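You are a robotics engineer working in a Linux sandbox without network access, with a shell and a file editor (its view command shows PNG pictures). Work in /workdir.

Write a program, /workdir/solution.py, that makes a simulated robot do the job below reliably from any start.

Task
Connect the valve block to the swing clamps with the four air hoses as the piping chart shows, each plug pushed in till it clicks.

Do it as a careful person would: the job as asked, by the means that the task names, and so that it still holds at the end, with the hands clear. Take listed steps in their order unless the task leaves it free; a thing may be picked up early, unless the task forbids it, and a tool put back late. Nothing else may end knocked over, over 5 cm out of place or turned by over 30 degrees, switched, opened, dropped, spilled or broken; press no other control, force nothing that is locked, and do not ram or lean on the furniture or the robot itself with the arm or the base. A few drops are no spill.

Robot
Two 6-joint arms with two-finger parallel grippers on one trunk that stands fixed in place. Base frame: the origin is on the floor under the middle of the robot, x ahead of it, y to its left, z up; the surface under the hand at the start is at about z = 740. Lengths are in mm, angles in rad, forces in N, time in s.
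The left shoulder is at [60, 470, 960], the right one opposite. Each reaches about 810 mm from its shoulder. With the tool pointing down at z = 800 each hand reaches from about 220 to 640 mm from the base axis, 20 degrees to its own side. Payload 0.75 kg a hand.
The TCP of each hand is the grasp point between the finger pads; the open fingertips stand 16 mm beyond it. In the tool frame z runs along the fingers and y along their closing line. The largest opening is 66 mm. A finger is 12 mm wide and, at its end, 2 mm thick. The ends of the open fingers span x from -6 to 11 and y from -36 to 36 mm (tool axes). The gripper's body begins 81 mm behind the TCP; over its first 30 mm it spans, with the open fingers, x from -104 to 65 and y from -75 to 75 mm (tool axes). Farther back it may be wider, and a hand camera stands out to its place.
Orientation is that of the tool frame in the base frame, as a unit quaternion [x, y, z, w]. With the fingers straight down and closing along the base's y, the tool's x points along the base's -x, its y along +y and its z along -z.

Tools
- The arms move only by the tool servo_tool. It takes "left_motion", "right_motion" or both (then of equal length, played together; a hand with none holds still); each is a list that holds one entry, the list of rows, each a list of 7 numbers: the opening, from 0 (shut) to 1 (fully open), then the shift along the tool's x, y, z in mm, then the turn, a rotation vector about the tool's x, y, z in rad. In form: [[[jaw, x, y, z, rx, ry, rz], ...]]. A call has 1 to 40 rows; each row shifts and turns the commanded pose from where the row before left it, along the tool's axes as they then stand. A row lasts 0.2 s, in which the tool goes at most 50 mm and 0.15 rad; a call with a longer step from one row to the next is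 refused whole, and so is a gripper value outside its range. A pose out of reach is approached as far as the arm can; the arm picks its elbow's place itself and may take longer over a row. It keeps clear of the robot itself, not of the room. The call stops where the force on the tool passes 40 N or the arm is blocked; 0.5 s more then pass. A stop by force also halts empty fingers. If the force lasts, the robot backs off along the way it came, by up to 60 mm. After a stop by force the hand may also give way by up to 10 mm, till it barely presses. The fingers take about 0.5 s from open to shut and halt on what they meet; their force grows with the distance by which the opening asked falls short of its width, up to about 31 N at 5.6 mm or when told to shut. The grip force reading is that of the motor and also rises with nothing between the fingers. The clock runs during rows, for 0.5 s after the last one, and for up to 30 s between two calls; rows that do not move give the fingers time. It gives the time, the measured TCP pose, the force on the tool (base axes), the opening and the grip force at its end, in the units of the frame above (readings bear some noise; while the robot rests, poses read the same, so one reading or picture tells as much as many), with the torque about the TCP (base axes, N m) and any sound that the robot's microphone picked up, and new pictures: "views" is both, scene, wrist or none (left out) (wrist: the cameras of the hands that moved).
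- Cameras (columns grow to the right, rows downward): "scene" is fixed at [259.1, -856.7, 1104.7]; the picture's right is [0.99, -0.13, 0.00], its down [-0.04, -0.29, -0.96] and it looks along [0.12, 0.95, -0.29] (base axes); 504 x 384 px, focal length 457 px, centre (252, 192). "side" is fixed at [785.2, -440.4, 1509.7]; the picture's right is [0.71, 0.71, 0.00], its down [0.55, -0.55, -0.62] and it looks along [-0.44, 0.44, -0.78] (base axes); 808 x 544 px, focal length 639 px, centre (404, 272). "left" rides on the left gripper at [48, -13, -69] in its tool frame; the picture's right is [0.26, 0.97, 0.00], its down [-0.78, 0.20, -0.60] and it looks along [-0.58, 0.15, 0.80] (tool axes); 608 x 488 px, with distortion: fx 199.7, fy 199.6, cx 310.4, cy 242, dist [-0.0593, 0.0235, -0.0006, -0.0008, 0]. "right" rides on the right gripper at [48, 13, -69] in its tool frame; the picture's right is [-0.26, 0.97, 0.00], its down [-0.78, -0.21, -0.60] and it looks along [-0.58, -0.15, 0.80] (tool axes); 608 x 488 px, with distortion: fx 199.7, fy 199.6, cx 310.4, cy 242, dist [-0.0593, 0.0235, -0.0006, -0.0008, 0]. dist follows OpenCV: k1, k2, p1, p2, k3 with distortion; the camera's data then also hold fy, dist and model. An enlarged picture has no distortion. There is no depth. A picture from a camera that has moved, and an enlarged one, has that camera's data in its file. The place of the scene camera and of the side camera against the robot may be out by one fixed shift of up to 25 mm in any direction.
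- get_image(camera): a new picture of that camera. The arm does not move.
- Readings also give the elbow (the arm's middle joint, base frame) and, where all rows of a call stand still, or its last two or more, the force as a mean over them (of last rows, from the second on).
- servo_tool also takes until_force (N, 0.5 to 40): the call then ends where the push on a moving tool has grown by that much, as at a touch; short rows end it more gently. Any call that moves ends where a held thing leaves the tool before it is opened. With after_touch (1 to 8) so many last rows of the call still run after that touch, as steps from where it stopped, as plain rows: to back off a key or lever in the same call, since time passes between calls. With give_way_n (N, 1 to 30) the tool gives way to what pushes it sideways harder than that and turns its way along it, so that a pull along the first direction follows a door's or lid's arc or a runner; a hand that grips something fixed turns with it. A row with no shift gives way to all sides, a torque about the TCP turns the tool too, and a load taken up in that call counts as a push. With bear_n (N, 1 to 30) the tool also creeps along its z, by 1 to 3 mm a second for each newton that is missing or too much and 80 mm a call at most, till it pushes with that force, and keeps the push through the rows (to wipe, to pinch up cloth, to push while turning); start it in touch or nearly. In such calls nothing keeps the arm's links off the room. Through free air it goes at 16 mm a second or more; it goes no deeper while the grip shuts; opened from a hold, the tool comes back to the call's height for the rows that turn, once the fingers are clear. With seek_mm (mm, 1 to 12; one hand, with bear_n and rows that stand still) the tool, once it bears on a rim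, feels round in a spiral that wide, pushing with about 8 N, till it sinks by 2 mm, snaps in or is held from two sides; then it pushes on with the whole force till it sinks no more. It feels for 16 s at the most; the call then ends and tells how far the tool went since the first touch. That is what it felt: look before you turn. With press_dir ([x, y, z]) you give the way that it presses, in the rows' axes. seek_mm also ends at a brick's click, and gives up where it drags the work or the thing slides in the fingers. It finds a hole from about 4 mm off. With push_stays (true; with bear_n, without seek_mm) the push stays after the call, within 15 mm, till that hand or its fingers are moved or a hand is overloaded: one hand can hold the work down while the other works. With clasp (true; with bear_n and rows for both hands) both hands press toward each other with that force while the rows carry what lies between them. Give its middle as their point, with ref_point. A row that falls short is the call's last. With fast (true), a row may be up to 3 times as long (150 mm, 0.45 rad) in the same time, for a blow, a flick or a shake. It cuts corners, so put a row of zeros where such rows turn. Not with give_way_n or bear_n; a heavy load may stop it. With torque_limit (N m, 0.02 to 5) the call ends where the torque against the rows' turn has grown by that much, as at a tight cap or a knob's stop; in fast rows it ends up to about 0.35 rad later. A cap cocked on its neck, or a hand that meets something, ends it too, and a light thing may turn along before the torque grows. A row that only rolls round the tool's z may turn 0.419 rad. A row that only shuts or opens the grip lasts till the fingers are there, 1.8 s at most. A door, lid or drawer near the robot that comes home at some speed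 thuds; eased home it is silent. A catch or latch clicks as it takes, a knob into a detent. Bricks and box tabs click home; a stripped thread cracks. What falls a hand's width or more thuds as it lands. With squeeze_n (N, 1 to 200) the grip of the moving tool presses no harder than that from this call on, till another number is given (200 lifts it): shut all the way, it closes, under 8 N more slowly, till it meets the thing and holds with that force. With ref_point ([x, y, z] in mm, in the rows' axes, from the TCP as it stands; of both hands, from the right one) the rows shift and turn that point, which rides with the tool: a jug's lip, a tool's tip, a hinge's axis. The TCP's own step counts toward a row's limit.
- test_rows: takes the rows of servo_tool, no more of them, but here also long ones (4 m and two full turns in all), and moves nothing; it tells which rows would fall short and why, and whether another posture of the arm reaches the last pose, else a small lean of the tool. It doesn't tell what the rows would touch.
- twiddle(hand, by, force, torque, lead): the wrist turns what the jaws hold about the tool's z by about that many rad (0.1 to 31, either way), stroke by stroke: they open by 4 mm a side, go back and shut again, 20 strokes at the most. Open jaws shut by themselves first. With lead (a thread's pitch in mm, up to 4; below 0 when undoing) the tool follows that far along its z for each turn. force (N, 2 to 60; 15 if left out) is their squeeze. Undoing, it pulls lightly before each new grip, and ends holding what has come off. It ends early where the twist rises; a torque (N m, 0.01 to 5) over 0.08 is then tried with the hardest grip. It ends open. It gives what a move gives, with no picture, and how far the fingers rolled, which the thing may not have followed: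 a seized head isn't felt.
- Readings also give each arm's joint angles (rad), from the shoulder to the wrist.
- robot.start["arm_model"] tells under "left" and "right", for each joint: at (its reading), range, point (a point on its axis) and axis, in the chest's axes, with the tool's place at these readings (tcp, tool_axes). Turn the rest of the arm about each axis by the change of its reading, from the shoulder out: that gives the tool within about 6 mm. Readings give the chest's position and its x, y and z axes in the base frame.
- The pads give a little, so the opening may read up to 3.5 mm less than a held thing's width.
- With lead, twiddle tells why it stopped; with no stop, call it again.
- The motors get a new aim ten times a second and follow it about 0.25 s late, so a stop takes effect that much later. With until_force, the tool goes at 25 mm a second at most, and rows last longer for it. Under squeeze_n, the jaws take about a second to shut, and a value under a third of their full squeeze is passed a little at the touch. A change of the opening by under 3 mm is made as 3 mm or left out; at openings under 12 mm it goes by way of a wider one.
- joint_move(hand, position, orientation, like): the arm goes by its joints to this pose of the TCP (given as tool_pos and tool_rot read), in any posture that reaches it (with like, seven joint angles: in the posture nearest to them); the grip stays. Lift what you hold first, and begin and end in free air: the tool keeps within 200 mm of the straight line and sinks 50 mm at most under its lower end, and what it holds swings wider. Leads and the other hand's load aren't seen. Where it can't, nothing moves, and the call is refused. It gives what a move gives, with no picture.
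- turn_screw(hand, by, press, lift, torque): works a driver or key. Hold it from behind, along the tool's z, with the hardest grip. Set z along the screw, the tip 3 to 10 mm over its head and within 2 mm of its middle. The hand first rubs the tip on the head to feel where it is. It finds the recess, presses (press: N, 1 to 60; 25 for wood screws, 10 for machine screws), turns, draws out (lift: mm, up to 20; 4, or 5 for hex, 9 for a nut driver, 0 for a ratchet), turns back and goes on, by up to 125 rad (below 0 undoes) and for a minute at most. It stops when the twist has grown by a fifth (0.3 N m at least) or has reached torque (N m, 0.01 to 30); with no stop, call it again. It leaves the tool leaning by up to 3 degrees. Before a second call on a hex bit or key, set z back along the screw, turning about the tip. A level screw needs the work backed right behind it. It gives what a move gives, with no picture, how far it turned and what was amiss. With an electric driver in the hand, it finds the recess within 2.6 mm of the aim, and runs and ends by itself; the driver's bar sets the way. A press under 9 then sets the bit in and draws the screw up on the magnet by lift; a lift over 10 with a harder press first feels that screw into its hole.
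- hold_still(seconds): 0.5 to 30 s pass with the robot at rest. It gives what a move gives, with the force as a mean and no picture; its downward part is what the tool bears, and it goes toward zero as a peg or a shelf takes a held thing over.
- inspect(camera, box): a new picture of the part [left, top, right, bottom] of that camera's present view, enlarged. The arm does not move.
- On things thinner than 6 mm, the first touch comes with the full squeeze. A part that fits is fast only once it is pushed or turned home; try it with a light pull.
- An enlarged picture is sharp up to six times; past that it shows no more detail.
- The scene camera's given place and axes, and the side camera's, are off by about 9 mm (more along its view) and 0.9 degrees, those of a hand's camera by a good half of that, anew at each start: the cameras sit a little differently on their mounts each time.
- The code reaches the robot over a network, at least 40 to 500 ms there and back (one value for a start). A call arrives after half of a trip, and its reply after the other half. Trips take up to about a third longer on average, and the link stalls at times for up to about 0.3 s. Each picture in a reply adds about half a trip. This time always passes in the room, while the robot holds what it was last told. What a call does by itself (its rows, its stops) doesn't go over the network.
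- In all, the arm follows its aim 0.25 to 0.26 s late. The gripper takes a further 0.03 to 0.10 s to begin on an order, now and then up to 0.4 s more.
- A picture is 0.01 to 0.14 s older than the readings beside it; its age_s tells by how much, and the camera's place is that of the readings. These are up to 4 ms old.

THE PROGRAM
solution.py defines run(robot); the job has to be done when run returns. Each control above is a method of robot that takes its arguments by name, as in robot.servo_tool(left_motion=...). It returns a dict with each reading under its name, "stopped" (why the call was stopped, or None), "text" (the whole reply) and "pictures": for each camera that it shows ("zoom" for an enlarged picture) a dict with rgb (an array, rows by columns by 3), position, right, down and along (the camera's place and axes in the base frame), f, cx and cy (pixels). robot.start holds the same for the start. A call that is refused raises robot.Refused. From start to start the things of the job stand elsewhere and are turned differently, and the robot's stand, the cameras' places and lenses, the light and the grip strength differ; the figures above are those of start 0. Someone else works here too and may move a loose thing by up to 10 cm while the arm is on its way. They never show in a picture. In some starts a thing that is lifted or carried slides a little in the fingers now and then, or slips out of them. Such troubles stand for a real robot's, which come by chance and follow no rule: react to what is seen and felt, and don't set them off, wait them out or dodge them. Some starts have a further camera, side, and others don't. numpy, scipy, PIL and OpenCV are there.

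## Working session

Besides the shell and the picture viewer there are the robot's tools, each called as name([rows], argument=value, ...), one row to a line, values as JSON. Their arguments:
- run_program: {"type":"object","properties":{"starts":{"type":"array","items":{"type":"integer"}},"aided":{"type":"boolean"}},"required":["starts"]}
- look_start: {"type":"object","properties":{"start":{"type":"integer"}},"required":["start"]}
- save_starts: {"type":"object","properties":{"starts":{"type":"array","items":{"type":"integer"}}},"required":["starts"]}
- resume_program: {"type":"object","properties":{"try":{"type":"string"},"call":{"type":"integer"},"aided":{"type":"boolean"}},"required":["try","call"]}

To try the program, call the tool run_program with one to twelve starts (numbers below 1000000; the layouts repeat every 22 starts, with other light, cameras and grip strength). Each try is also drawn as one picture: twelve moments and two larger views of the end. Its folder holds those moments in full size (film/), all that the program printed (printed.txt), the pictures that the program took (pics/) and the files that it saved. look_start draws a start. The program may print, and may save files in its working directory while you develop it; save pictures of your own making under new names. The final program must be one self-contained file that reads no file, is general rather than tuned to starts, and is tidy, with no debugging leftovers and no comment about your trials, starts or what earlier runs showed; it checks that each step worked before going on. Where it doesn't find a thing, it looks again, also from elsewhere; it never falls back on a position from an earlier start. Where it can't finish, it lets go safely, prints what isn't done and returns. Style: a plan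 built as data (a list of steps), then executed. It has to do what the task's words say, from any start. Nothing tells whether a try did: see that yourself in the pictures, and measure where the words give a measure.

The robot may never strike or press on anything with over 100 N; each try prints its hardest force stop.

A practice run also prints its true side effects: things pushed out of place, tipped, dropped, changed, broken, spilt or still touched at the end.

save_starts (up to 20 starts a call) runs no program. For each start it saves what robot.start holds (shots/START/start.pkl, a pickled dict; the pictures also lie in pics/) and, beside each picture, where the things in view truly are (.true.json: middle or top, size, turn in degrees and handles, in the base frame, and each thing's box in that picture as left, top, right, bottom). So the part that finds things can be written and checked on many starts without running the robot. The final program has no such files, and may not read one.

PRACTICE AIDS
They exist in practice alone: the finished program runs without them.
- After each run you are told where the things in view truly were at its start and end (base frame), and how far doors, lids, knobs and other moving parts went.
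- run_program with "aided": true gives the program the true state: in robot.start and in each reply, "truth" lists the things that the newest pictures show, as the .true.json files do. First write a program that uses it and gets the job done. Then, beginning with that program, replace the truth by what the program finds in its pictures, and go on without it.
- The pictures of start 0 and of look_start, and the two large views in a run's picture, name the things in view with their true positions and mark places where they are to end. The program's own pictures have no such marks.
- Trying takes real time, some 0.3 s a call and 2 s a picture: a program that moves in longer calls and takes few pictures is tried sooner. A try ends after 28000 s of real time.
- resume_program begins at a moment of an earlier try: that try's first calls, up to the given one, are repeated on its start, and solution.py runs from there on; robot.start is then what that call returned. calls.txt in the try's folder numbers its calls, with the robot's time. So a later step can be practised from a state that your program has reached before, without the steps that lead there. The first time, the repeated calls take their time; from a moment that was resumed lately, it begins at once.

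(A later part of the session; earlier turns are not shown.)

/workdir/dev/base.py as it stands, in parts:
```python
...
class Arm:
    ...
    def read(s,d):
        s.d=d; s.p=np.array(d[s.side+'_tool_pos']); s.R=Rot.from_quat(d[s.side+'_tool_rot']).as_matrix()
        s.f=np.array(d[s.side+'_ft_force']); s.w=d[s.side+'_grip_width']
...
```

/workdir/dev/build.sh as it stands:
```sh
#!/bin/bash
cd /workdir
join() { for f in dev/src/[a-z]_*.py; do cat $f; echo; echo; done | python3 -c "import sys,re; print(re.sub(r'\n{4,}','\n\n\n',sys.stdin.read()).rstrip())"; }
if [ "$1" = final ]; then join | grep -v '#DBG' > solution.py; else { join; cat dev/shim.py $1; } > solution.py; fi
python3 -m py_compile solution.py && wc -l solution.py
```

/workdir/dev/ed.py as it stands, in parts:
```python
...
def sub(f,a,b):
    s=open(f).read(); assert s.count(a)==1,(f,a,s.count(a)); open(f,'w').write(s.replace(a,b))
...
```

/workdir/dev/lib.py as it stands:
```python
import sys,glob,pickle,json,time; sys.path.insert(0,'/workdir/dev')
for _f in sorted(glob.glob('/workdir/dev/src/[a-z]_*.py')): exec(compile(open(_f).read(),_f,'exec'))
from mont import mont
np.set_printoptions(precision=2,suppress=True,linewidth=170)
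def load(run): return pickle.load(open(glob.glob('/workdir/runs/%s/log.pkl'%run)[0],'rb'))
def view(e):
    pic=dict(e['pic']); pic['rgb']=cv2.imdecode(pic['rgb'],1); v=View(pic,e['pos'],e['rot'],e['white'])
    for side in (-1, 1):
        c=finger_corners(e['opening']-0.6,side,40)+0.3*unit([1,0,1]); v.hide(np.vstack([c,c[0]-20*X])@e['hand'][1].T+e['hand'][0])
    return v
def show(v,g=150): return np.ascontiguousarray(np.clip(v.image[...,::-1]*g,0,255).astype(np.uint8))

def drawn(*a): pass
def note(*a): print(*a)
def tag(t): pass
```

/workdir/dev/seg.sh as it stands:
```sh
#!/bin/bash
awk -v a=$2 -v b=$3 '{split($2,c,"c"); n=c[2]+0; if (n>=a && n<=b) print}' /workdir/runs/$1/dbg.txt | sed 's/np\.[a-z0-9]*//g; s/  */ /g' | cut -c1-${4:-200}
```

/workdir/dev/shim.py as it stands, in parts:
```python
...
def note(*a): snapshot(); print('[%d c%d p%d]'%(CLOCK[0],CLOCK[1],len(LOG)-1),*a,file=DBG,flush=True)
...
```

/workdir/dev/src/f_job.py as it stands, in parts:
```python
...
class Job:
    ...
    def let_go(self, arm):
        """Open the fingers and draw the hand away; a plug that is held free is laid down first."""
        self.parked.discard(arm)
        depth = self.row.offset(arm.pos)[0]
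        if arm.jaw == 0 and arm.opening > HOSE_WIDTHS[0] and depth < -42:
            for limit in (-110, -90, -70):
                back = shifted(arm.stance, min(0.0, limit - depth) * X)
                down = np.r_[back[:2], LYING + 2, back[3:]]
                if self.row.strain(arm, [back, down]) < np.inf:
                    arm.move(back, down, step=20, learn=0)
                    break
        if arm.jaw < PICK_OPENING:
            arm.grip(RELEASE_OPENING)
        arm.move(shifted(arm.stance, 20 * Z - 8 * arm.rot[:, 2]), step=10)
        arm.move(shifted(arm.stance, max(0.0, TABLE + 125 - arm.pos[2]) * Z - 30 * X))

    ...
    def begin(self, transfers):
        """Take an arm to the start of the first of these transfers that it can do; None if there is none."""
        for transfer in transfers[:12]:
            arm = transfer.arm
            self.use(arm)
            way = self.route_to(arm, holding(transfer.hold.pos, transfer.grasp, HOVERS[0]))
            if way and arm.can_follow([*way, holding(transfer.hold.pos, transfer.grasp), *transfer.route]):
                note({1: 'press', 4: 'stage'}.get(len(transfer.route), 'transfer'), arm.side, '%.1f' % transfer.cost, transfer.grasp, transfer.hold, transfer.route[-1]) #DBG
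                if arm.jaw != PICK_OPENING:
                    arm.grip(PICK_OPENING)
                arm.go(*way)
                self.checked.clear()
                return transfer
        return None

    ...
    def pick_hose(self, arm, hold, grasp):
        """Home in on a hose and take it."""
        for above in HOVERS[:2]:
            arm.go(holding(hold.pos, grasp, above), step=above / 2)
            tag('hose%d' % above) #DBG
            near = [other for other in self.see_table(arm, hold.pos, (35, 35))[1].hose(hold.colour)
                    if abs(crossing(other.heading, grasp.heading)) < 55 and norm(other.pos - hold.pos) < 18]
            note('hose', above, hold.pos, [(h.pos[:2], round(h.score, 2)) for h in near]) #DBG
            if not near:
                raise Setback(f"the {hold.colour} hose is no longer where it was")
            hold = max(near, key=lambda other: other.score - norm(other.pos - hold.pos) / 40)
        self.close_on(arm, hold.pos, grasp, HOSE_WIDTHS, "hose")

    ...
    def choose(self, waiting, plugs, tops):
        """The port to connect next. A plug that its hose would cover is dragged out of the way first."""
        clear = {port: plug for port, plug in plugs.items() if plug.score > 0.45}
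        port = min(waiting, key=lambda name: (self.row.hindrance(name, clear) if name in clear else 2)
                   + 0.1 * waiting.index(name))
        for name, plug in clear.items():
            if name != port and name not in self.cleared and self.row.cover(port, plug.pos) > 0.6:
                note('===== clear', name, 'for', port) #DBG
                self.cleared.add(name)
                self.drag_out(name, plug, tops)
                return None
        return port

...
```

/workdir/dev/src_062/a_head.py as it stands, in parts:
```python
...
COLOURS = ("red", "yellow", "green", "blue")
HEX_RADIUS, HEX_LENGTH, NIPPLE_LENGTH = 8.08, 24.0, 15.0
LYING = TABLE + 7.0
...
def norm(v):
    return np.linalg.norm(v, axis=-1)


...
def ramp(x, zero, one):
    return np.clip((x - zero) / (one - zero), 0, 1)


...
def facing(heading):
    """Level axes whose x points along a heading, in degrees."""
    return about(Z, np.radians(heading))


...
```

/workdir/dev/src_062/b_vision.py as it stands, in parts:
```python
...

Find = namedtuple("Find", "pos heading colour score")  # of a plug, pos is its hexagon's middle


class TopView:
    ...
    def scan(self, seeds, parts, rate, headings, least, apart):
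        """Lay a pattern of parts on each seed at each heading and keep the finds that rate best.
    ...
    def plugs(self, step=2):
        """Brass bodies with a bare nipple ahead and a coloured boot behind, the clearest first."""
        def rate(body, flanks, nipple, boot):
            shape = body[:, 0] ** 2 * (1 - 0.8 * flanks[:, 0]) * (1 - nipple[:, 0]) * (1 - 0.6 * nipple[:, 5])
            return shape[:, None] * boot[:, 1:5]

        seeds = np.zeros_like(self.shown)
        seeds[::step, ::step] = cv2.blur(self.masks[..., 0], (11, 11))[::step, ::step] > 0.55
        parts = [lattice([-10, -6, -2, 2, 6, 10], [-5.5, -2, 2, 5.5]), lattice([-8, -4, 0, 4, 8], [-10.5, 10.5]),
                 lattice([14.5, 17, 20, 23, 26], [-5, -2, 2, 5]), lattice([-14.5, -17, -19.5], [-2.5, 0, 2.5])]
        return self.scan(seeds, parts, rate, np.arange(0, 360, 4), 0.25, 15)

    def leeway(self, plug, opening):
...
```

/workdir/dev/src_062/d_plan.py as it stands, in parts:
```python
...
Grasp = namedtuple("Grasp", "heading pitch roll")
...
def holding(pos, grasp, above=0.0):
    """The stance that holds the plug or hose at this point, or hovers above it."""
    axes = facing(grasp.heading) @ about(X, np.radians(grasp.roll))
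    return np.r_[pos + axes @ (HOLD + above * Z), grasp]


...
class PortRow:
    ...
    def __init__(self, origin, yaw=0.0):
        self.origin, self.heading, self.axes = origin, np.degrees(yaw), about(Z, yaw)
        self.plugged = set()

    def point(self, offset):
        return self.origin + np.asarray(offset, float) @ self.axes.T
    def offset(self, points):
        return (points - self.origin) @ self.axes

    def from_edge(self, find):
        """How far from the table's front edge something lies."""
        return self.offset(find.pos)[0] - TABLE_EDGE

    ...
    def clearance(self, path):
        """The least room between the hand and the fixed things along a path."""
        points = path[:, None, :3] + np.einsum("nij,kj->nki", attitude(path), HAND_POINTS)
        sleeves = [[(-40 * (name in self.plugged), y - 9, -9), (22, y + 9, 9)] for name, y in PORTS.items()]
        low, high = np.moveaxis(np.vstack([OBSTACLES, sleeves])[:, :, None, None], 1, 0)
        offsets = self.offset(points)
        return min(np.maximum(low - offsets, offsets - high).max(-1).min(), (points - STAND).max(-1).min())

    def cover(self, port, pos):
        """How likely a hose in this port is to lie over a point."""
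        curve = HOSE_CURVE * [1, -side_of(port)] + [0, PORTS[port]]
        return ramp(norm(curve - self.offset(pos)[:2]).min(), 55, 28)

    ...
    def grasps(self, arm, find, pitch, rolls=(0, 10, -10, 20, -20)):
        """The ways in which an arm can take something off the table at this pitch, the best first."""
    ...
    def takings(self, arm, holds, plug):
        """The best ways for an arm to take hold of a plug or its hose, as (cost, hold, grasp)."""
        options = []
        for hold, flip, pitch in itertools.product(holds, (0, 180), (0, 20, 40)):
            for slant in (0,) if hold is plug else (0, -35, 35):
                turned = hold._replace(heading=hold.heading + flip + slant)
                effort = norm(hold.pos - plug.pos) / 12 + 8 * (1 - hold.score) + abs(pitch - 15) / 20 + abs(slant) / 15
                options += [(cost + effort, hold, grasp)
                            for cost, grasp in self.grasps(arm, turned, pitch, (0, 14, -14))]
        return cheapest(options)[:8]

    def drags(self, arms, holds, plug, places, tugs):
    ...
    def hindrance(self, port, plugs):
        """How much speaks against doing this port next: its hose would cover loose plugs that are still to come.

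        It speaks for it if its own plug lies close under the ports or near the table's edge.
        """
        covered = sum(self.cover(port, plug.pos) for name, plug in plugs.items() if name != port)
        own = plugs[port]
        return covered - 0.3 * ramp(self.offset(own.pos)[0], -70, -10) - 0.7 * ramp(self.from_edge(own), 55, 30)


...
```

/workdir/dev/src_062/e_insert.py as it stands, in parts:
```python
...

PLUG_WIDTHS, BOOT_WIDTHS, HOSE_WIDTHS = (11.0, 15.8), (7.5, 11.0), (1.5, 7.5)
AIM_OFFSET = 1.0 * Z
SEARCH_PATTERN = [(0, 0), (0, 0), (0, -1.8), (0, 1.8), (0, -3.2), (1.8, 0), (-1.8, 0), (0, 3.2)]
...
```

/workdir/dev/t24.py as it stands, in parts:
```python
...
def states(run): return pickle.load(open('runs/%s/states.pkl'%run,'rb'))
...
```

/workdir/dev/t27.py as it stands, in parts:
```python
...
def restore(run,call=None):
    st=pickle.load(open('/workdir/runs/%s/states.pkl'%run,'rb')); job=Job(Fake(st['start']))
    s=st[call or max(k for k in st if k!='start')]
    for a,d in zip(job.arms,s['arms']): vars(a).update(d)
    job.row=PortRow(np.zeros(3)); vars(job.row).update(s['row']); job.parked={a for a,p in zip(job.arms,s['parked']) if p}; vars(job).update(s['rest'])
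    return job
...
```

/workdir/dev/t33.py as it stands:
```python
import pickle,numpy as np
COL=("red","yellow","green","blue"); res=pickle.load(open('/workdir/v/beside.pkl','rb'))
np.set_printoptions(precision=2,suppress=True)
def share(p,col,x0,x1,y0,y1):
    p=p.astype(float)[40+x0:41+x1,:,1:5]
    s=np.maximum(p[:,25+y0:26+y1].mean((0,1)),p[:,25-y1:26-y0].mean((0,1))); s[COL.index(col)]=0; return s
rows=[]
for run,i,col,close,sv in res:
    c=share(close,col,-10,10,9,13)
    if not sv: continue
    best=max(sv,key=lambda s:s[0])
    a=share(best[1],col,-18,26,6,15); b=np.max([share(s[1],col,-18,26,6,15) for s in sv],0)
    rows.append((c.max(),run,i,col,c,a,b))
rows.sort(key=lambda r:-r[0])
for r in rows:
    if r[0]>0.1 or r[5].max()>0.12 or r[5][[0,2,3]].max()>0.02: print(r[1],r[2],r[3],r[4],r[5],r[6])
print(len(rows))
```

```bash
cd /workdir; sed -i "2s#.*#exec(open('/workdir/dev/t27.py').read())#" dev/t32.py; time python3 dev/t32.py 052 053 058 062; python3 dev/t33.py
```

```text
422
058_start242 86 green [0.   0.28 0.   0.9 ] [0.04 0.11 0.   0.17] [0.04 0.11 0.   0.17]
062_start262 85 red [0.   0.01 0.75 0.  ] [0.   0.07 0.35 0.  ] [0.   0.07 0.35 0.  ]
062_start304 100 red [0.   0.69 0.   0.  ] [0.   0.24 0.   0.  ] [0.   0.58 0.   0.  ]
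062_start260 169 blue [0.69 0.01 0.   0.  ] [0.53 0.03 0.   0.  ] [0.53 0.4  0.   0.  ]
053_start118 82 red [0.   0.01 0.62 0.  ] [0.   0.12 0.32 0.  ] [0.   0.12 0.32 0.  ]
058_start238 29 green [0.   0.01 0.   0.61] [0.   0.05 0.   0.42] [0.   0.05 0.   0.42]
058_start242 69 red [0.  0.6 0.  0. ] [0.   0.44 0.   0.  ] [0.   0.52 0.   0.  ]
058_start238 68 blue [0.   0.   0.56 0.  ] [0.   0.07 0.19 0.  ] [0.   0.2  0.19 0.  ]
058_start238 23 green [0.   0.   0.   0.54] [0.   0.07 0.   0.32] [0.   0.07 0.   0.41]
052_start106 21 green [0.   0.01 0.   0.51] [0.   0.05 0.   0.35] [0.   0.05 0.   0.35]
062_start282 23 green [0.   0.01 0.   0.5 ] [0.   0.02 0.   0.39] [0.   0.02 0.   0.39]
062_start304 21 green [0.   0.   0.   0.48] [0.   0.08 0.   0.26] [0.   0.08 0.   0.26]
062_start326 22 green [0.   0.   0.   0.48] [0.   0.04 0.   0.3 ] [0.   0.04 0.   0.3 ]
052_start104 35 green [0.46 0.   0.   0.  ] [0.6  0.03 0.   0.  ] [0.6  0.03 0.   0.  ]
062_start260 21 green [0.   0.03 0.   0.45] [0.   0.03 0.   0.38] [0.   0.03 0.   0.38]
062_start260 27 green [0.   0.   0.   0.43] [0.   0.02 0.   0.35] [0.   0.02 0.   0.35]
062_start278 159 yellow [0.   0.   0.38 0.  ] [0.  0.  0.2 0. ] [0.  0.  0.2 0. ]
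062_start282 29 green [0.   0.   0.   0.36] [0.   0.01 0.   0.32] [0.   0.01 0.   0.32]
062_start260 94 blue [0.   0.03 0.34 0.  ] [0.   0.16 0.11 0.  ] [0.   0.16 0.11 0.  ]
062_start256 117 green [0.   0.34 0.   0.  ] [0.   0.24 0.   0.  ] [0.   0.24 0.   0.  ]
052_start104 29 green [0.   0.34 0.   0.  ] [0.   0.48 0.   0.  ] [0.   0.48 0.   0.  ]
052_start106 27 green [0.   0.01 0.   0.33] [0.   0.05 0.   0.21] [0.   0.05 0.   0.21]
052_start106 101 red [0.   0.31 0.   0.  ] [0.   0.41 0.   0.  ] [0.   0.41 0.   0.  ]
062_start304 87 blue [0.   0.   0.28 0.  ] [0.   0.09 0.26 0.  ] [0.   0.09 0.26 0.  ]
058_start236 28 green [0.27 0.   0.   0.  ] [0.15 0.05 0.   0.  ] [0.15 0.05 0.   0.  ]
053_start112 60 green [0.2 0.  0.  0. ] [0.14 0.07 0.   0.  ] [0.14 0.07 0.   0.  ]
062_start258 28 green [0.2  0.01 0.   0.  ] [0.17 0.02 0.   0.  ] [0.17 0.02 0.   0.  ]
058_start240 78 red [0.   0.02 0.2  0.  ] [0.   0.14 0.16 0.  ] [0.   0.14 0.16 0.  ]
062_start326 28 green [0.   0.01 0.   0.15] [0.   0.03 0.   0.29] [0.   0.03 0.   0.29]
058_start242 57 blue [0.   0.07 0.14 0.  ] [0.   0.15 0.25 0.  ] [0.   0.15 0.25 0.  ]
053_start114 73 red [0.   0.04 0.12 0.  ] [0.   0.17 0.12 0.  ] [0.   0.17 0.12 0.  ]
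052_start109 72 blue [0.   0.07 0.   0.  ] [0.   0.06 0.21 0.  ] [0.   0.06 0.21 0.  ]
052_start108 78 red [0.   0.07 0.06 0.  ] [0.   0.14 0.12 0.  ] [0.   0.14 0.12 0.  ]
053_start120 18 yellow [0.05 0.   0.   0.  ] [0.18 0.   0.   0.  ] [0.18 0.   0.   0.  ]
058_start241 69 blue [0.   0.04 0.01 0.  ] [0.   0.09 0.17 0.  ] [0.   0.09 0.17 0.  ]
058_start243 83 red [0.   0.03 0.   0.  ] [0.   0.15 0.   0.  ] [0.   0.15 0.   0.  ]
058_start235 91 green [0.   0.03 0.   0.  ] [0.   0.19 0.   0.  ] [0.   0.19 0.   0.  ]
052_start110 57 blue [0.   0.02 0.   0.  ] [0.   0.11 0.1  0.  ] [0.   0.11 0.1  0.  ]
052_start100 18 green [0.   0.02 0.   0.  ] [0.   0.47 0.   0.  ] [0.   0.47 0.   0.  ]
052_start104 17 blue [0.   0.02 0.   0.  ] [0.   0.14 0.   0.  ] [0.   0.14 0.   0.  ]
053_start111 18 blue [0.   0.   0.02 0.  ] [0.   0.1  0.11 0.  ] [0.   0.1  0.11 0.  ]
052_start107 21 green [0.   0.02 0.   0.  ] [0.   0.13 0.   0.  ] [0.   0.13 0.   0.  ]
053_start112 90 red [0.   0.01 0.   0.  ] [0.   0.08 0.03 0.  ] [0.   0.08 0.03 0.  ]
062_start282 17 blue [0.   0.01 0.   0.  ] [0.   0.13 0.   0.  ] [0.   0.13 0.   0.  ]
062_start260 89 blue [0.   0.01 0.   0.  ] [0.   0.17 0.   0.  ] [0.   0.17 0.   0.  ]
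053_start116 68 blue [0.   0.01 0.   0.  ] [0.   0.13 0.   0.  ] [0.   0.13 0.   0.  ]
058_start239 66 blue [0.   0.01 0.   0.  ] [0.   0.13 0.   0.  ] [0.   0.13 0.   0.  ]
053_start121 17 green [0.01 0.   0.   0.  ] [0.07 0.03 0.   0.  ] [0.07 0.03 0.   0.  ]
062_start304 27 green [0. 0. 0. 0.] [0.   0.03 0.   0.08] [0.   0.03 0.   0.08]
062_start326 16 blue [0. 0. 0. 0.] [0.   0.17 0.   0.  ] [0.   0.17 0.   0.  ]
058_start243 18 blue [0. 0. 0. 0.] [0.   0.13 0.1  0.  ] [0.   0.13 0.1  0.  ]
062_start282 81 blue [0. 0. 0. 0.] [0.   0.17 0.   0.  ] [0.   0.17 0.   0.  ]
420
real	1m6.798s
user	1m3.577s
sys	0m1.294s
```

```bash
cd /workdir; dev/seg.sh 062_start326 155 216 260 | grep -v "over\|holds"; cat > dev/t34.py <<'EOF'
exec(open('/workdir/dev/t27.py').read())
job=restore('062_start326',159); arm=job.arms[1]; print(job.row.origin)
for pos,g in (([481.2,-81.5,743],Grasp(-61,20,14)),([482.2,-91,743],Grasp(-55,20,14))):
    for dx in (0,3,6,10):
        p=np.array(pos)+[dx,0,0]
        print(dx,[round(job.row.clearance(holding(p,g,a)[None]),1) for a in (70,50,28,15,4,0)])
EOF
python3 dev/t34.py
```

```text
[208 c155 p37] ===== 2 blue
[212 c159 p37] stage right 32.0 Grasp(heading=-61, pitch=20, roll=14) Find(pos=array([481.2, -81.5, 743. ]), heading=84, colour='blue', score=0.7724535) [347.8 111.3 741.5 9. 20. 14. ]
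[218 c163 p38] hose 70.0 [481.2 -81.5 743. ] [(array([477.2, -74.5]), 0.85), (array([476.2, -66.5]), 0.62), (array([476.2, -82.5]), 0.52)]
[220 c165 p39] hose 28.0 [477.2 -74.5 743. ] [(array([477.2, -71.5]), 0.95), (array([477.2, -62.5]), 0.63), (array([477.2, -80.5]), 0.59)]
[223 c166 p39] !! stopped in row 10 (right hand): the force on the tool passed its limit at 40 N (the readings are from after the stop); the commanded pose is now the measured one None
[225 c167 p39] down [-3.2 -1.3 25. -0.7 0.5 -0.2]
[229 c170 p40] spread [-2.9 2. 5.7 0.3 -0.3 -0.2]
[236 c172 p40] width 4.0 [ 0.6 3.6 7.1 0.2 -0.3 0.4]
[238 c173 p40] !! stopped in row 5 (right hand): the held thing left the tool; the commanded pose is now the measured one None
[238 c173 p40] SETBACK connect a valve port the right arm did not get through: stopped in row 5 (right hand): the held thing left the tool; the commanded pose is now the measured one
[249 c181 p41] ===== 2 blue
[253 c185 p41] stage right 29.5 Grasp(heading=-55, pitch=20, roll=14) Find(pos=array([482.2, -91. , 743. ]), heading=90, colour='blue', score=0.8568705) [352.4 102.6 741.5 15. 20. 14. ]
[259 c189 p42] hose 70.0 [482.2 -91. 743. ] [(array([480.2, -90. ]), 0.86), (array([479.2, -82. ]), 0.56), (array([480.2, -99. ]), 0.49)]
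[262 c191 p43] hose 28.0 [480.2 -90. 743. ] [(array([480.2, -90. ]), 0.83), (array([479.2, -82. ]), 0.67), (array([479.2, -98. ]), 0.48)]
[264 c192 p43] !! stopped in row 6 (right hand): the force on the tool passed its limit at 40 N (the readings are from after the stop); the commanded pose is now the measured one None
[266 c193 p43] !! stopped in row 7 (right hand): the force on the tool passed its limit at 40 N (the readings are from after the stop); the commanded pose is now the measured one None
[266 c193 p43] down [-7.4 -6.1 37.9 -1.5 0.9 -1.3]
[270 c196 p44] spread [-3.6 -2.4 22.3 -0.2 -0. -1. ]
[273 c198 p44] width 0.0 [ 0.9 0.7 19.8 -0.1 -0.2 0.3]
[274 c199 p44] SETBACK connect a valve port the fingers did not close on the hose alone
[283 c206 p45] ===== 2 blue
[288 c210 p45] stage right 29.4 Grasp(heading=-55, pitch=20, roll=14) Find(pos=array([482.2, -90.2, 743. ]), heading=90, colour='blue', score=0.8455793) [351.5 102.8 741.5 15. 20. 14. ]
[292 c213 p46] hose 70.0 [482.2 -90.2 743. ] [(array([479.2, -90.2]), 0.88), (array([480.2, -98.2]), 0.55), (array([479.2, -81.2]), 0.53)]
[294 c214 p46] !! stopped in row 4 (right hand): the force on the tool passed its limit at 40 N (the readings are from after the stop); the commanded pose is now the measured one None
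[294 c214 p46] SETBACK connect a valve port the right arm did not get through: stopped in row 4 (right hand): the force on the tool passed its limit at 40 N (the readings are from after the stop); the commanded pose is now the measured one
[492.2  -16.2  784.95]
0 [np.float64(15.7), np.float64(8.4), np.float64(6.5), np.float64(3.7), np.float64(1.8), np.float64(1.3)]
3 [np.float64(14.1), np.float64(5.4), np.float64(3.5), np.float64(1.1), np.float64(-0.8), np.float64(-1.7)]
6 [np.float64(14.1), np.float64(4.8), np.float64(2.9), np.float64(-1.9), np.float64(-3.8), np.float64(-4.7)]
10 [np.float64(14.1), np.float64(3.8), np.float64(-0.1), np.float64(-2.4), np.float64(-7.5), np.float64(-6.1)]
0 [np.float64(15.7), np.float64(7.2), np.float64(1.7), np.float64(3.1), np.float64(2.3), np.float64(1.5)]
3 [np.float64(14.1), np.float64(4.2), np.float64(-0.1), np.float64(2.9), np.float64(-0.7), np.float64(-1.5)]
6 [np.float64(14.1), np.float64(1.2), np.float64(-0.0), np.float64(2.9), np.float64(-3.7), np.float64(-4.5)]
10 [np.float64(13.7), np.float64(-2.0), np.float64(0.0), np.float64(1.4), np.float64(-4.7), np.float64(-8.5)]
```

```bash
cd /workdir; cat dev/ed.py; cat > /tmp/e1.py <<'EOF'
exec(open('/workdir/dev/ed.py').read())
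sub(B,'''Find = namedtuple("Find", "pos heading colour score")  # of a plug, pos is its hexagon's middle
''','''# Of a plug, pos is its hexagon's middle, and snag the colour of another hose that lies against it
Find = namedtuple("Find", "pos heading colour score snag", defaults=[None])
''')
sub(B,'''        return self.scan(seeds, parts, rate, np.arange(0, 360, 4), 0.25, 15)
''','''        finds = self.scan(seeds, parts, rate, np.arange(0, 360, 4), 0.25, 15)
        return [plug._replace(snag=self.snag(plug)) for plug in finds]

    def snag(self, plug):
        """The colour of another hose that lies so close along a plug that the fingers would take it too, if any."""
        along, across, _ = np.moveaxis((self.points - plug.pos) @ facing(plug.heading), -1, 0)
        beside = self.masks[(np.abs(along - 4) < 22) & (np.abs(np.abs(across) - 10.5) < 5)]
        shares = beside[:, 1:5].sum(0) / (len(beside) + 1) - BRASS_GLINT
        shares[COLOURS.index(plug.colour)] = 0
        return COLOURS[shares.argmax()] if shares.max() > 0.05 else None
''')
sub(A,'''HEX_RADIUS, HEX_LENGTH''','''BRASS_GLINT = (0.0, 0.06, 0.0, 0.0)  # how much of each colour a plug's own brass puts beside it in a picture
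HEX_RADIUS, HEX_LENGTH''')
sub(D,'''        self.plugged = set()
''','''        self.plugged = set()
        self.tried = []  # the holds that hands have gone for to move a plug
''')
sub(D,'''        """The best ways for an arm to take hold of a plug or its hose, as (cost, hold, grasp)."""
        options = []
        for hold, flip, pitch in itertools.product(holds, (0, 180), (0, 20, 40)):
            for slant in (0,) if hold is plug else (0, -35, 35):
                turned = hold._replace(heading=hold.heading + flip + slant)
                effort = norm(hold.pos - plug.pos) / 12 + 8 * (1 - hold.score) + abs(pitch - 15) / 20 + abs(slant) / 15
                options += [(cost + effort, hold, grasp)
                            for cost, grasp in self.grasps(arm, turned, pitch, (0, 14, -14))]
''','''        """The best ways for an arm to take hold of a plug or its hose, as (cost, hold, grasp)."""
        options = []
        for hold in holds:
            repeats = sum(other.colour == hold.colour and norm(other.pos - hold.pos) < 20 for other in self.tried)
            effort = norm(hold.pos - plug.pos) / 12 + 8 * (1 - hold.score) + 4 * bool(hold.snag) + 5 * repeats
            for flip, pitch, slant in itertools.product((0, 180), (0, 20, 40), (0,) if hold is plug else (0, -35, 35)):
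                turned = hold._replace(heading=hold.heading + flip + slant)
                options += [(cost + effort + abs(pitch - 15) / 20 + abs(slant) / 15, hold, grasp)
                            for cost, grasp in self.grasps(arm, turned, pitch, (0, 14, -14))]
''')
sub(D,'''        """How much speaks against doing this port next: its hose would cover loose plugs that are still to come.

        It speaks for it if its own plug lies close under the ports or near the table's edge.
        """
        covered = sum(self.cover(port, plug.pos) for name, plug in plugs.items() if name != port)
        own = plugs[port]
        return covered - 0.3 * ramp(self.offset(own.pos)[0], -70, -10) - 0.7 * ramp(self.from_edge(own), 55, 30)
''','''        """How much speaks against doing this port next, given the loose plugs that are still to come.

        Against it: its hose would cover their plugs, or one of their hoses lies against its plug.
        For it: its hose lies against one of theirs, or its plug lies close under the ports or near the table's edge.
        """
        own = plugs[port]
        harm = sum(self.cover(port, plug.pos) + 1.2 * (own.snag == plug.colour) - 0.6 * (plug.snag == own.colour)
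                   for name, plug in plugs.items() if name != port)
        return harm - 0.3 * ramp(self.offset(own.pos)[0], -70, -10) - 0.7 * ramp(self.from_edge(own), 55, 30)
''')
sub(I,'''PLUG_WIDTHS, BOOT_WIDTHS, HOSE_WIDTHS = (11.0, 15.8), (7.5, 11.0), (1.5, 7.5)
''','''PLUG_WIDTHS, BOOT_WIDTHS = (11.0, 15.8), (7.5, 11.0)
HOSE_WIDTHS = (-1.0, 7.5)  # a hose may sink right into the pads; the next look shows whether it came along
''')
sub(F,"arm.opening > HOSE_WIDTHS[0] and","arm.opening > BOOT_WIDTHS[0] and")
sub(F,'''        arm = transfer.arm
        if transfer.hold is plug:
''','''        arm = transfer.arm
        self.row.tried.append(transfer.hold)
        if transfer.hold is plug:
''')
sub(F,"norm(other.pos - hold.pos) < 18]","norm(other.pos - hold.pos) < 24]")
sub(F,'''        port = min(waiting, key=lambda name: (self.row.hindrance(name, clear) if name in clear else 2)
''','''        note('choose', [(k, p.snag, round(self.row.hindrance(k, clear), 2)) for k, p in clear.items()]) #DBG
        port = min(waiting, key=lambda name: (self.row.hindrance(name, clear) if name in clear else 2)
''')
EOF
python3 /tmp/e1.py; awk 'length>120 && !/#DBG/' dev/src/*.py
cat > dev/x326.py <<'EOF'
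RESUME=('062_start326',629)
EOF
python3 - <<'EOF'
import pickle
st=pickle.load(open('/workdir/runs/062_start326/states.pkl','rb')) if 0 else None
EOF
dev/seg.sh 062_start326 625 645 150; dev/seg.sh 062_start304 505 520 150; dev/seg.sh 062_start304 625 642 150
```

```text
A,B,C,D,I,F=['/workdir/dev/src/'+n+'.py' for n in ('a_head','b_vision','c_arm','d_plan','e_insert','f_job')]
def sub(f,a,b):
    s=open(f).read(); assert s.count(a)==1,(f,a,s.count(a)); open(f,'w').write(s.replace(a,b))
def between(f,a,b,new):
    s=open(f).read(); assert s.count(a)==1,(f,a,s.count(a)); i=s.index(a); j=s.index(b,i+1) if b else len(s); open(f,'w').write(s[:i]+new+s[j:])
[874 c625 p141] steer [15.9 -0.1 4. ] [2. 0. 0.] (0, 0) [15.5 0.2 3.2] 5 True [-8.2 -1.8 0.7]
[875 c626 p141] steer [14.5 0.2 3.2] [-2. -0. -0.] (0, 0) [15.3 0.4 3.4] 5 True [ 9.9 1.6 -6.6]
[877 c627 p141] steer [16.3 0.4 3.4] [15. 0. 0.] (0, 0) [15.8 -0.2 3.7] 5 True [-22.6 -2.2 2.9]
[879 c628 p141] steer [15.8 -0.2 3.7] [2. 0. 0.] (0, 0) [15.5 0.1 3. ] 5 True [-3.6 -0.6 -0.8]
[879 c628 p141] pull 0.2
[879 c629 p142] DONE C
[888 c636 p143] over []
[890 c639 p144] over []
[892 c642 p145] over []
[895 c645 p146] over []
[703 c505 p110] steer [ 9.8 0.1 -1.2] (18, 0, -1) [0, 0] [10.1 -0.5 -0.7] 3 True [-17.8 0.4 -3.8]
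[703 c505 p110] push (18, 0, -1, 0, 0)
[704 c506 p110] !! None snap
[704 c506 p110] steer [11.1 -0.5 -0.7] (22, 0, -1) [0, 0] [15. -0.6 2.1] 4 True [-22.6 -1.7 -5.4]
[704 c506 p110] push (22, 0, -1, 0, 0)
[706 c507 p110] steer [15. -0.6 2.1] [2. 0. 0.] (0, 0) [14.6 -0.1 1.9] 4 True [ 2.9 2.1 -6.4]
[707 c508 p110] steer [13.6 -0.1 1.9] [-2. -0. -0.] (0, 0) [14.6 0. 2.3] 4 True [ 8.3 0.1 -5.9]
[709 c509 p110] steer [15.6 0. 2.3] [15. 0. 0.] (0, 0) [15.2 -0.7 2.4] 4 True [-20. -2.5 -0.8]
[712 c510 p110] steer [15.2 -0.7 2.4] [2. 0. 0.] (0, 0) [15.2 -0.2 2. ] 4 True [0.4 3.8 0.6]
[712 c510 p110] pull 0.0
[712 c511 p111] DONE B
[720 c518 p112] over [('C', array([ 319.2, -423.7]), -60, 0.86)]
[861 c625 p139] DONE C
[870 c632 p140] plugged {'A': [0.0], 'B': [0.5], 'C': [0.0], 'D': [inf]}
[873 c635 p141] plugged {'A': [0.0], 'B': [0.5, 1.25], 'C': [0.0, 0.75], 'D': [inf, inf]}
[876 c638 p142] plugged {'A': [0.0, -0.25], 'B': [0.5, 1.25, 0.25], 'C': [0.0, 0.75, 0.25], 'D': [inf, inf, inf]}
[876 c638 p142] SETBACK check a b D
```

```bash
cd /workdir; dev/build.sh
```

```text
1560 solution.py
```

run_program(starts=[304,326,260,238,242,256,262,104])

```text
start 304: the program crashed; ended at 753 s after 579 calls; force stops 0; side effects: none; picture: runs/063_start304/film.png
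truly, at the start (base frame, mm): red air hose middle [447.0, -80.0, 746.0]; red hose plug middle [524.0, 153.0, 747.0], turned 165.0 degrees; red hose plug middle [392.0, -318.0, 747.0], turned -7.0 degrees; blue air hose middle [306.0, -112.0, 743.0]; blue hose plug middle [353.0, 128.0, 747.0], turned 13.0 degrees; blue hose plug middle [263.0, -354.0, 747.0], turned 38.0 degrees; yellow air hose middle [425.0, -101.0, 743.0]; yellow hose plug middle [431.0, 144.0, 747.0], turned 30.0 degrees; yellow hose plug middle [439.0, -345.0, 747.0], turned 152.0 degrees; green air hose middle [341.0, -277.0, 743.0]; green hose plug middle [338.0, -31.0, 747.0], turned 153.0 degrees; green hose plug middle [346.0, -522.0, 747.0], turned 155.0 degrees
truly, at the end (base frame, mm): red air hose middle [376.0, -154.0, 762.0]; red hose plug middle [485.0, -15.0, 785.0], turned 90.0 degrees; red hose plug middle [485.0, -290.0, 785.0], turned 90.0 degrees; blue air hose middle [363.0, -158.0, 763.0]; blue hose plug middle [485.0, -55.0, 785.0], turned 88.0 degrees; blue hose plug middle [485.0, -250.0, 785.0], turned -90.0 degrees; yellow air hose middle [380.0, -243.0, 770.0]; yellow hose plug middle [485.0, -95.0, 785.0], turned 89.0 degrees; yellow hose plug middle [485.0, -400.0, 785.0], turned -88.0 degrees; green air hose middle [367.0, -237.0, 768.0]; green hose plug middle [485.0, -135.0, 785.0], turned 91.0 degrees; green hose plug middle [485.0, -360.0, 785.0], turned -85.0 degrees
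connect a clamp port: the right arm did not get through: stopped in row 6 (right hand): the held thing left the tool; the commanded pose is now the measured one
All four hoses are connected.
Traceback (most recent call last):
  File "solution.py", line 1560, in run
    pickle.dump(LOG,open('log.pkl','wb')); STATES['start']=dict(spy.start); pickle.dump(STATES,open('states.pkl','wb'))
                                                                            ~~~~~~~~~~~^^^^^^^^^^^^^^^^^^^^^^^^^^^^^^^^
_pickle.PicklingError: Can't pickle <class '<run_path>.Find'>: import of module '<run_path>' failed

start 326: the program crashed; ended at 867 s after 640 calls; force stops 0; side effects: none; picture: runs/063_start326/film.png
truly, at the start (base frame, mm): red air hose middle [447.0, -80.0, 746.0]; red hose plug middle [524.0, 153.0, 747.0], turned 165.0 degrees; red hose plug middle [392.0, -318.0, 747.0], turned -7.0 degrees; blue air hose middle [306.0, -112.0, 743.0]; blue hose plug middle [353.0, 128.0, 747.0], turned 13.0 degrees; blue hose plug middle [263.0, -354.0, 747.0], turned 38.0 degrees; yellow air hose middle [425.0, -101.0, 743.0]; yellow hose plug middle [431.0, 144.0, 747.0], turned 30.0 degrees; yellow hose plug middle [439.0, -345.0, 747.0], turned 152.0 degrees; green air hose middle [341.0, -277.0, 743.0]; green hose plug middle [338.0, -31.0, 747.0], turned 153.0 degrees; green hose plug middle [346.0, -522.0, 747.0], turned 155.0 degrees
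truly, at the end (base frame, mm): red air hose middle [383.0, -165.0, 763.0]; red hose plug middle [485.0, -15.0, 785.0], turned 90.0 degrees; red hose plug middle [485.0, -290.0, 785.0], turned 90.0 degrees; blue air hose middle [372.0, -186.0, 765.0]; blue hose plug middle [485.0, -55.0, 785.0], turned -88.0 degrees; blue hose plug middle [485.0, -250.0, 785.0], turned -88.0 degrees; yellow air hose middle [403.0, -227.0, 766.0]; yellow hose plug middle [485.0, -95.0, 785.0], turned -89.0 degrees; yellow hose plug middle [485.0, -400.0, 785.0], turned -91.0 degrees; green air hose middle [366.0, -239.0, 764.0]; green hose plug middle [485.0, -135.0, 785.0], turned 86.0 degrees; green hose plug middle [485.0, -360.0, 786.0], turned -79.0 degrees
connect a clamp port: the plug is not home in port B
All four hoses are connected.
Traceback (most recent call last):
  File "solution.py", line 1560, in run
    pickle.dump(LOG,open('log.pkl','wb')); STATES['start']=dict(spy.start); pickle.dump(STATES,open('states.pkl','wb'))
                                                                            ~~~~~~~~~~~^^^^^^^^^^^^^^^^^^^^^^^^^^^^^^^^
_pickle.PicklingError: Can't pickle <class '<run_path>.Find'>: import of module '<run_path>' failed

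start 260: the program crashed; ended at 958 s after 600 calls; force stops 0; side effects: none; picture: runs/063_start260/film.png
truly, at the start (base frame, mm): red air hose middle [447.0, -80.0, 746.0]; red hose plug middle [524.0, 153.0, 747.0], turned 165.0 degrees; red hose plug middle [392.0, -318.0, 747.0], turned -7.0 degrees; blue air hose middle [306.0, -112.0, 743.0]; blue hose plug middle [353.0, 128.0, 747.0], turned 13.0 degrees; blue hose plug middle [263.0, -354.0, 747.0], turned 38.0 degrees; yellow air hose middle [425.0, -101.0, 743.0]; yellow hose plug middle [431.0, 144.0, 747.0], turned 30.0 degrees; yellow hose plug middle [439.0, -345.0, 747.0], turned 152.0 degrees; green air hose middle [341.0, -277.0, 743.0]; green hose plug middle [338.0, -31.0, 747.0], turned 153.0 degrees; green hose plug middle [346.0, -522.0, 747.0], turned 155.0 degrees; piping chart middle [762.0, -102.0, 873.0], turned -99.0 degrees
truly, at the end (base frame, mm): red air hose middle [386.0, -171.0, 762.0]; red hose plug middle [485.0, -15.0, 785.0], turned 90.0 degrees; red hose plug middle [485.0, -290.0, 785.0], turned 91.0 degrees; blue air hose middle [373.0, -185.0, 765.0]; blue hose plug middle [485.0, -55.0, 785.0], turned -87.0 degrees; blue hose plug middle [485.0, -250.0, 785.0], turned -88.0 degrees; yellow air hose middle [415.0, -230.0, 771.0]; yellow hose plug middle [485.0, -95.0, 785.0], turned 90.0 degrees; yellow hose plug middle [485.0, -400.0, 785.0], turned -87.0 degrees; green air hose middle [368.0, -236.0, 763.0]; green hose plug middle [485.0, -135.0, 785.0], turned 89.0 degrees; green hose plug middle [485.0, -360.0, 785.0], turned -86.0 degrees
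All four hoses are connected.
Traceback (most recent call last):
  File "solution.py", line 1560, in run
    pickle.dump(LOG,open('log.pkl','wb')); STATES['start']=dict(spy.start); pickle.dump(STATES,open('states.pkl','wb'))
                                                                            ~~~~~~~~~~~^^^^^^^^^^^^^^^^^^^^^^^^^^^^^^^^
_pickle.PicklingError: Can't pickle <class '<run_path>.Find'>: import of module '<run_path>' failed

start 238: the program crashed; ended at 732 s after 601 calls; force stops 0; side effects: none; picture: runs/063_start238/film.png
truly, at the start (base frame, mm): red air hose middle [447.0, -80.0, 746.0]; red hose plug middle [524.0, 153.0, 747.0], turned 165.0 degrees; red hose plug middle [392.0, -318.0, 747.0], turned -7.0 degrees; blue air hose middle [306.0, -112.0, 743.0]; blue hose plug middle [353.0, 128.0, 747.0], turned 13.0 degrees; blue hose plug middle [263.0, -354.0, 747.0], turned 38.0 degrees; yellow air hose middle [425.0, -101.0, 743.0]; yellow hose plug middle [431.0, 144.0, 747.0], turned 30.0 degrees; yellow hose plug middle [439.0, -345.0, 747.0], turned 152.0 degrees; green air hose middle [341.0, -277.0, 743.0]; green hose plug middle [338.0, -31.0, 747.0], turned 153.0 degrees; green hose plug middle [346.0, -522.0, 747.0], turned 155.0 degrees; piping chart middle [762.0, -102.0, 873.0], turned -99.0 degrees
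truly, at the end (base frame, mm): red air hose middle [381.0, -169.0, 761.0]; red hose plug middle [485.0, -15.0, 785.0], turned 90.0 degrees; red hose plug middle [485.0, -290.0, 785.0], turned 90.0 degrees; blue air hose middle [372.0, -184.0, 764.0]; blue hose plug middle [485.0, -55.0, 785.0], turned -89.0 degrees; blue hose plug middle [485.0, -250.0, 785.0], turned -88.0 degrees; yellow air hose middle [386.0, -231.0, 765.0]; yellow hose plug middle [485.0, -95.0, 785.0], turned 88.0 degrees; yellow hose plug middle [485.0, -400.0, 785.0], turned -92.0 degrees; green air hose middle [366.0, -239.0, 765.0]; green hose plug middle [485.0, -135.0, 785.0], turned 91.0 degrees; green hose plug middle [485.0, -360.0, 785.0], turned -83.0 degrees
All four hoses are connected.
Traceback (most recent call last):
  File "solution.py", line 1560, in run
    pickle.dump(LOG,open('log.pkl','wb')); STATES['start']=dict(spy.start); pickle.dump(STATES,open('states.pkl','wb'))
                                                                            ~~~~~~~~~~~^^^^^^^^^^^^^^^^^^^^^^^^^^^^^^^^
_pickle.PicklingError: Can't pickle <class '<run_path>.Find'>: import of module '<run_path>' failed

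start 242: the program ran to its end; ended at 565 s after 415 calls; force stops 0; side effects: none; picture: runs/063_start242/film.png
truly, at the start (base frame, mm): red air hose middle [419.0, -2.0, 743.0]; red hose plug middle [458.0, 240.0, 747.0], turned 63.0 degrees; red hose plug middle [381.0, -244.0, 747.0], turned 33.0 degrees; blue air hose middle [336.0, -2.0, 745.0]; blue hose plug middle [371.0, 239.0, 747.0], turned 44.0 degrees; blue hose plug middle [281.0, -242.0, 747.0], turned -95.0 degrees; yellow air hose middle [452.0, -127.0, 744.0]; yellow hose plug middle [410.0, 114.0, 747.0], turned -71.0 degrees; yellow hose plug middle [475.0, -371.0, 747.0], turned 70.0 degrees; green air hose middle [310.0, -125.0, 743.0]; green hose plug middle [306.0, 118.0, 747.0], turned -174.0 degrees; green hose plug middle [317.0, -368.0, 747.0], turned 158.0 degrees
truly, at the end (base frame, mm): red air hose middle [376.0, -59.0, 762.0]; red hose plug middle [485.0, 85.0, 785.0], turned 66.0 degrees; red hose plug middle [485.0, -190.0, 785.0], turned 41.0 degrees; blue air hose middle [363.0, -55.0, 763.0]; blue hose plug middle [485.0, 45.0, 785.0], turned 79.0 degrees; blue hose plug middle [485.0, -150.0, 785.0], turned 12.0 degrees; yellow air hose middle [382.0, -148.0, 762.0]; yellow hose plug middle [485.0, 5.0, 785.0], turned -89.0 degrees; yellow hose plug middle [485.0, -300.0, 785.0], turned 87.0 degrees; green air hose middle [367.0, -140.0, 765.0]; green hose plug middle [485.0, -35.0, 785.0], turned -88.0 degrees; green hose plug middle [485.0, -260.0, 785.0], turned 90.0 degrees
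All four hoses are connected.

start 256: the program crashed; ended at 943 s after 598 calls; force stops 0; side effects: none; picture: runs/063_start256/film.png
truly, at the start (base frame, mm): red air hose middle [471.0, -86.0, 743.0]; red hose plug middle [441.0, 158.0, 747.0], turned 61.0 degrees; red hose plug middle [501.0, -330.0, 747.0], turned 41.0 degrees; blue air hose middle [326.0, -210.0, 743.0]; blue hose plug middle [314.0, 34.0, 747.0], turned 27.0 degrees; blue hose plug middle [342.0, -456.0, 747.0], turned 52.0 degrees; yellow air hose middle [459.0, -163.0, 743.0]; yellow hose plug middle [427.0, 80.0, 747.0], turned 56.0 degrees; yellow hose plug middle [495.0, -406.0, 747.0], turned 142.0 degrees; green air hose middle [437.0, -258.0, 743.0]; green hose plug middle [387.0, -17.0, 747.0], turned 164.0 degrees; green hose plug middle [488.0, -498.0, 747.0], turned 166.0 degrees
truly, at the end (base frame, mm): red air hose middle [425.0, -158.0, 762.0]; red hose plug middle [535.0, -15.0, 785.0], turned -91.0 degrees; red hose plug middle [535.0, -290.0, 785.0], turned -95.0 degrees; blue air hose middle [413.0, -158.0, 762.0]; blue hose plug middle [535.0, -55.0, 785.0], turned 83.0 degrees; blue hose plug middle [535.0, -250.0, 785.0], turned 90.0 degrees; yellow air hose middle [430.0, -245.0, 767.0]; yellow hose plug middle [535.0, -95.0, 785.0], turned 79.0 degrees; yellow hose plug middle [535.0, -400.0, 785.0], turned 89.0 degrees; green air hose middle [417.0, -237.0, 765.0]; green hose plug middle [535.0, -135.0, 785.0], turned 91.0 degrees; green hose plug middle [535.0, -360.0, 785.0], turned 88.0 degrees
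All four hoses are connected.
Traceback (most recent call last):
  File "solution.py", line 1560, in run
    pickle.dump(LOG,open('log.pkl','wb')); STATES['start']=dict(spy.start); pickle.dump(STATES,open('states.pkl','wb'))
                                                                            ~~~~~~~~~~~^^^^^^^^^^^^^^^^^^^^^^^^^^^^^^^^
_pickle.PicklingError: Can't pickle <class '<run_path>.Find'>: import of module '<run_path>' failed

start 262: the program crashed; ended at 608 s after 498 calls; force stops 0; side effects: none; picture: runs/063_start262/film.png
truly, at the start (base frame, mm): red air hose middle [308.0, 22.0, 743.0]; red hose plug middle [302.0, 264.0, 747.0], turned -30.0 degrees; red hose plug middle [307.0, -221.0, 747.0], turned 7.0 degrees; blue air hose middle [223.0, 16.0, 743.0]; blue hose plug middle [212.0, 261.0, 747.0], turned 27.0 degrees; blue hose plug middle [238.0, -230.0, 747.0], turned 52.0 degrees; yellow air hose middle [376.0, 11.0, 743.0]; yellow hose plug middle [343.0, 255.0, 747.0], turned 56.0 degrees; yellow hose plug middle [413.0, -231.0, 747.0], turned 145.0 degrees; green air hose middle [355.0, -79.0, 744.0]; green hose plug middle [282.0, 155.0, 747.0], turned -139.0 degrees; green hose plug middle [393.0, -318.0, 747.0], turned 36.0 degrees; piping chart middle [719.0, 57.0, 873.0], turned -78.0 degrees
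truly, at the end (base frame, mm): red air hose middle [324.0, -9.0, 771.0]; red hose plug middle [435.0, 135.0, 785.0], turned -142.0 degrees; red hose plug middle [435.0, -140.0, 785.0], turned 91.0 degrees; blue air hose middle [314.0, -14.0, 763.0]; blue hose plug middle [435.0, 95.0, 785.0], turned -88.0 degrees; blue hose plug middle [435.0, -100.0, 785.0], turned -89.0 degrees; yellow air hose middle [330.0, -96.0, 768.0]; yellow hose plug middle [435.0, 55.0, 785.0], turned -48.0 degrees; yellow hose plug middle [435.0, -250.0, 785.0], turned 89.0 degrees; green air hose middle [318.0, -88.0, 766.0]; green hose plug middle [435.0, 15.0, 785.0], turned 87.0 degrees; green hose plug middle [435.0, -210.0, 785.0], turned 88.0 degrees; ramp shoe middle [380.0, -660.0, 759.0], turned 90.0 degrees; flat shoe middle [480.0, -660.0, 759.0], turned -86.0 degrees
connect a clamp port: the right arm did not get through: stopped in row 6 (right hand): the held thing left the tool; the commanded pose is now the measured one
All four hoses are connected.
Traceback (most recent call last):
  File "solution.py", line 1560, in run
    pickle.dump(LOG,open('log.pkl','wb')); STATES['start']=dict(spy.start); pickle.dump(STATES,open('states.pkl','wb'))
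                                                                            ~~~~~~~~~~~^^^^^^^^^^^^^^^^^^^^^^^^^^^^^^^^
_pickle.PicklingError: Can't pickle <class '<run_path>.Find'>: import of module '<run_path>' failed

start 104: the program crashed; ended at 919 s after 522 calls; force stops 1, the hardest at 40 N; side effects: none; picture: runs/063_start104/film.png
truly, at the start (base frame, mm): red air hose middle [431.0, -127.0, 745.0]; red hose plug middle [382.0, 113.0, 747.0], turned 143.0 degrees; red hose plug middle [470.0, -370.0, 747.0], turned 72.0 degrees; blue air hose middle [278.0, -200.0, 743.0]; blue hose plug middle [297.0, 44.0, 747.0], turned 20.0 degrees; blue hose plug middle [263.0, -446.0, 747.0], turned 45.0 degrees; yellow air hose middle [473.0, -168.0, 745.0]; yellow hose plug middle [510.0, 76.0, 747.0], turned 16.0 degrees; yellow hose plug middle [413.0, -403.0, 747.0], turned -152.0 degrees; green air hose middle [413.0, -237.0, 743.0]; green hose plug middle [466.0, 2.0, 747.0], turned 168.0 degrees; green hose plug middle [377.0, -480.0, 747.0], turned 173.0 degrees
truly, at the end (base frame, mm): red air hose middle [377.0, -166.0, 762.0]; red hose plug middle [485.0, -15.0, 785.0], turned -89.0 degrees; red hose plug middle [485.0, -290.0, 785.0], turned 88.0 degrees; blue air hose middle [363.0, -157.0, 764.0]; blue hose plug middle [485.0, -55.0, 785.0], turned -85.0 degrees; blue hose plug middle [485.0, -250.0, 785.0], turned -89.0 degrees; yellow air hose middle [381.0, -243.0, 766.0]; yellow hose plug middle [485.0, -95.0, 785.0], turned -87.0 degrees; yellow hose plug middle [485.0, -400.0, 785.0], turned 84.0 degrees; green air hose middle [373.0, -231.0, 765.0]; green hose plug middle [485.0, -135.0, 785.0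], turned 89.0 degrees; green hose plug middle [485.0, -360.0, 785.0], turned 90.0 degrees
All four hoses are connected.
Traceback (most recent call last):
  File "solution.py", line 1560, in run
    pickle.dump(LOG,open('log.pkl','wb')); STATES['start']=dict(spy.start); pickle.dump(STATES,open('states.pkl','wb'))
                                                                            ~~~~~~~~~~~^^^^^^^^^^^^^^^^^^^^^^^^^^^^^^^^
_pickle.PicklingError: Can't pickle <class '<run_path>.Find'>: import of module '<run_path>' failed
```

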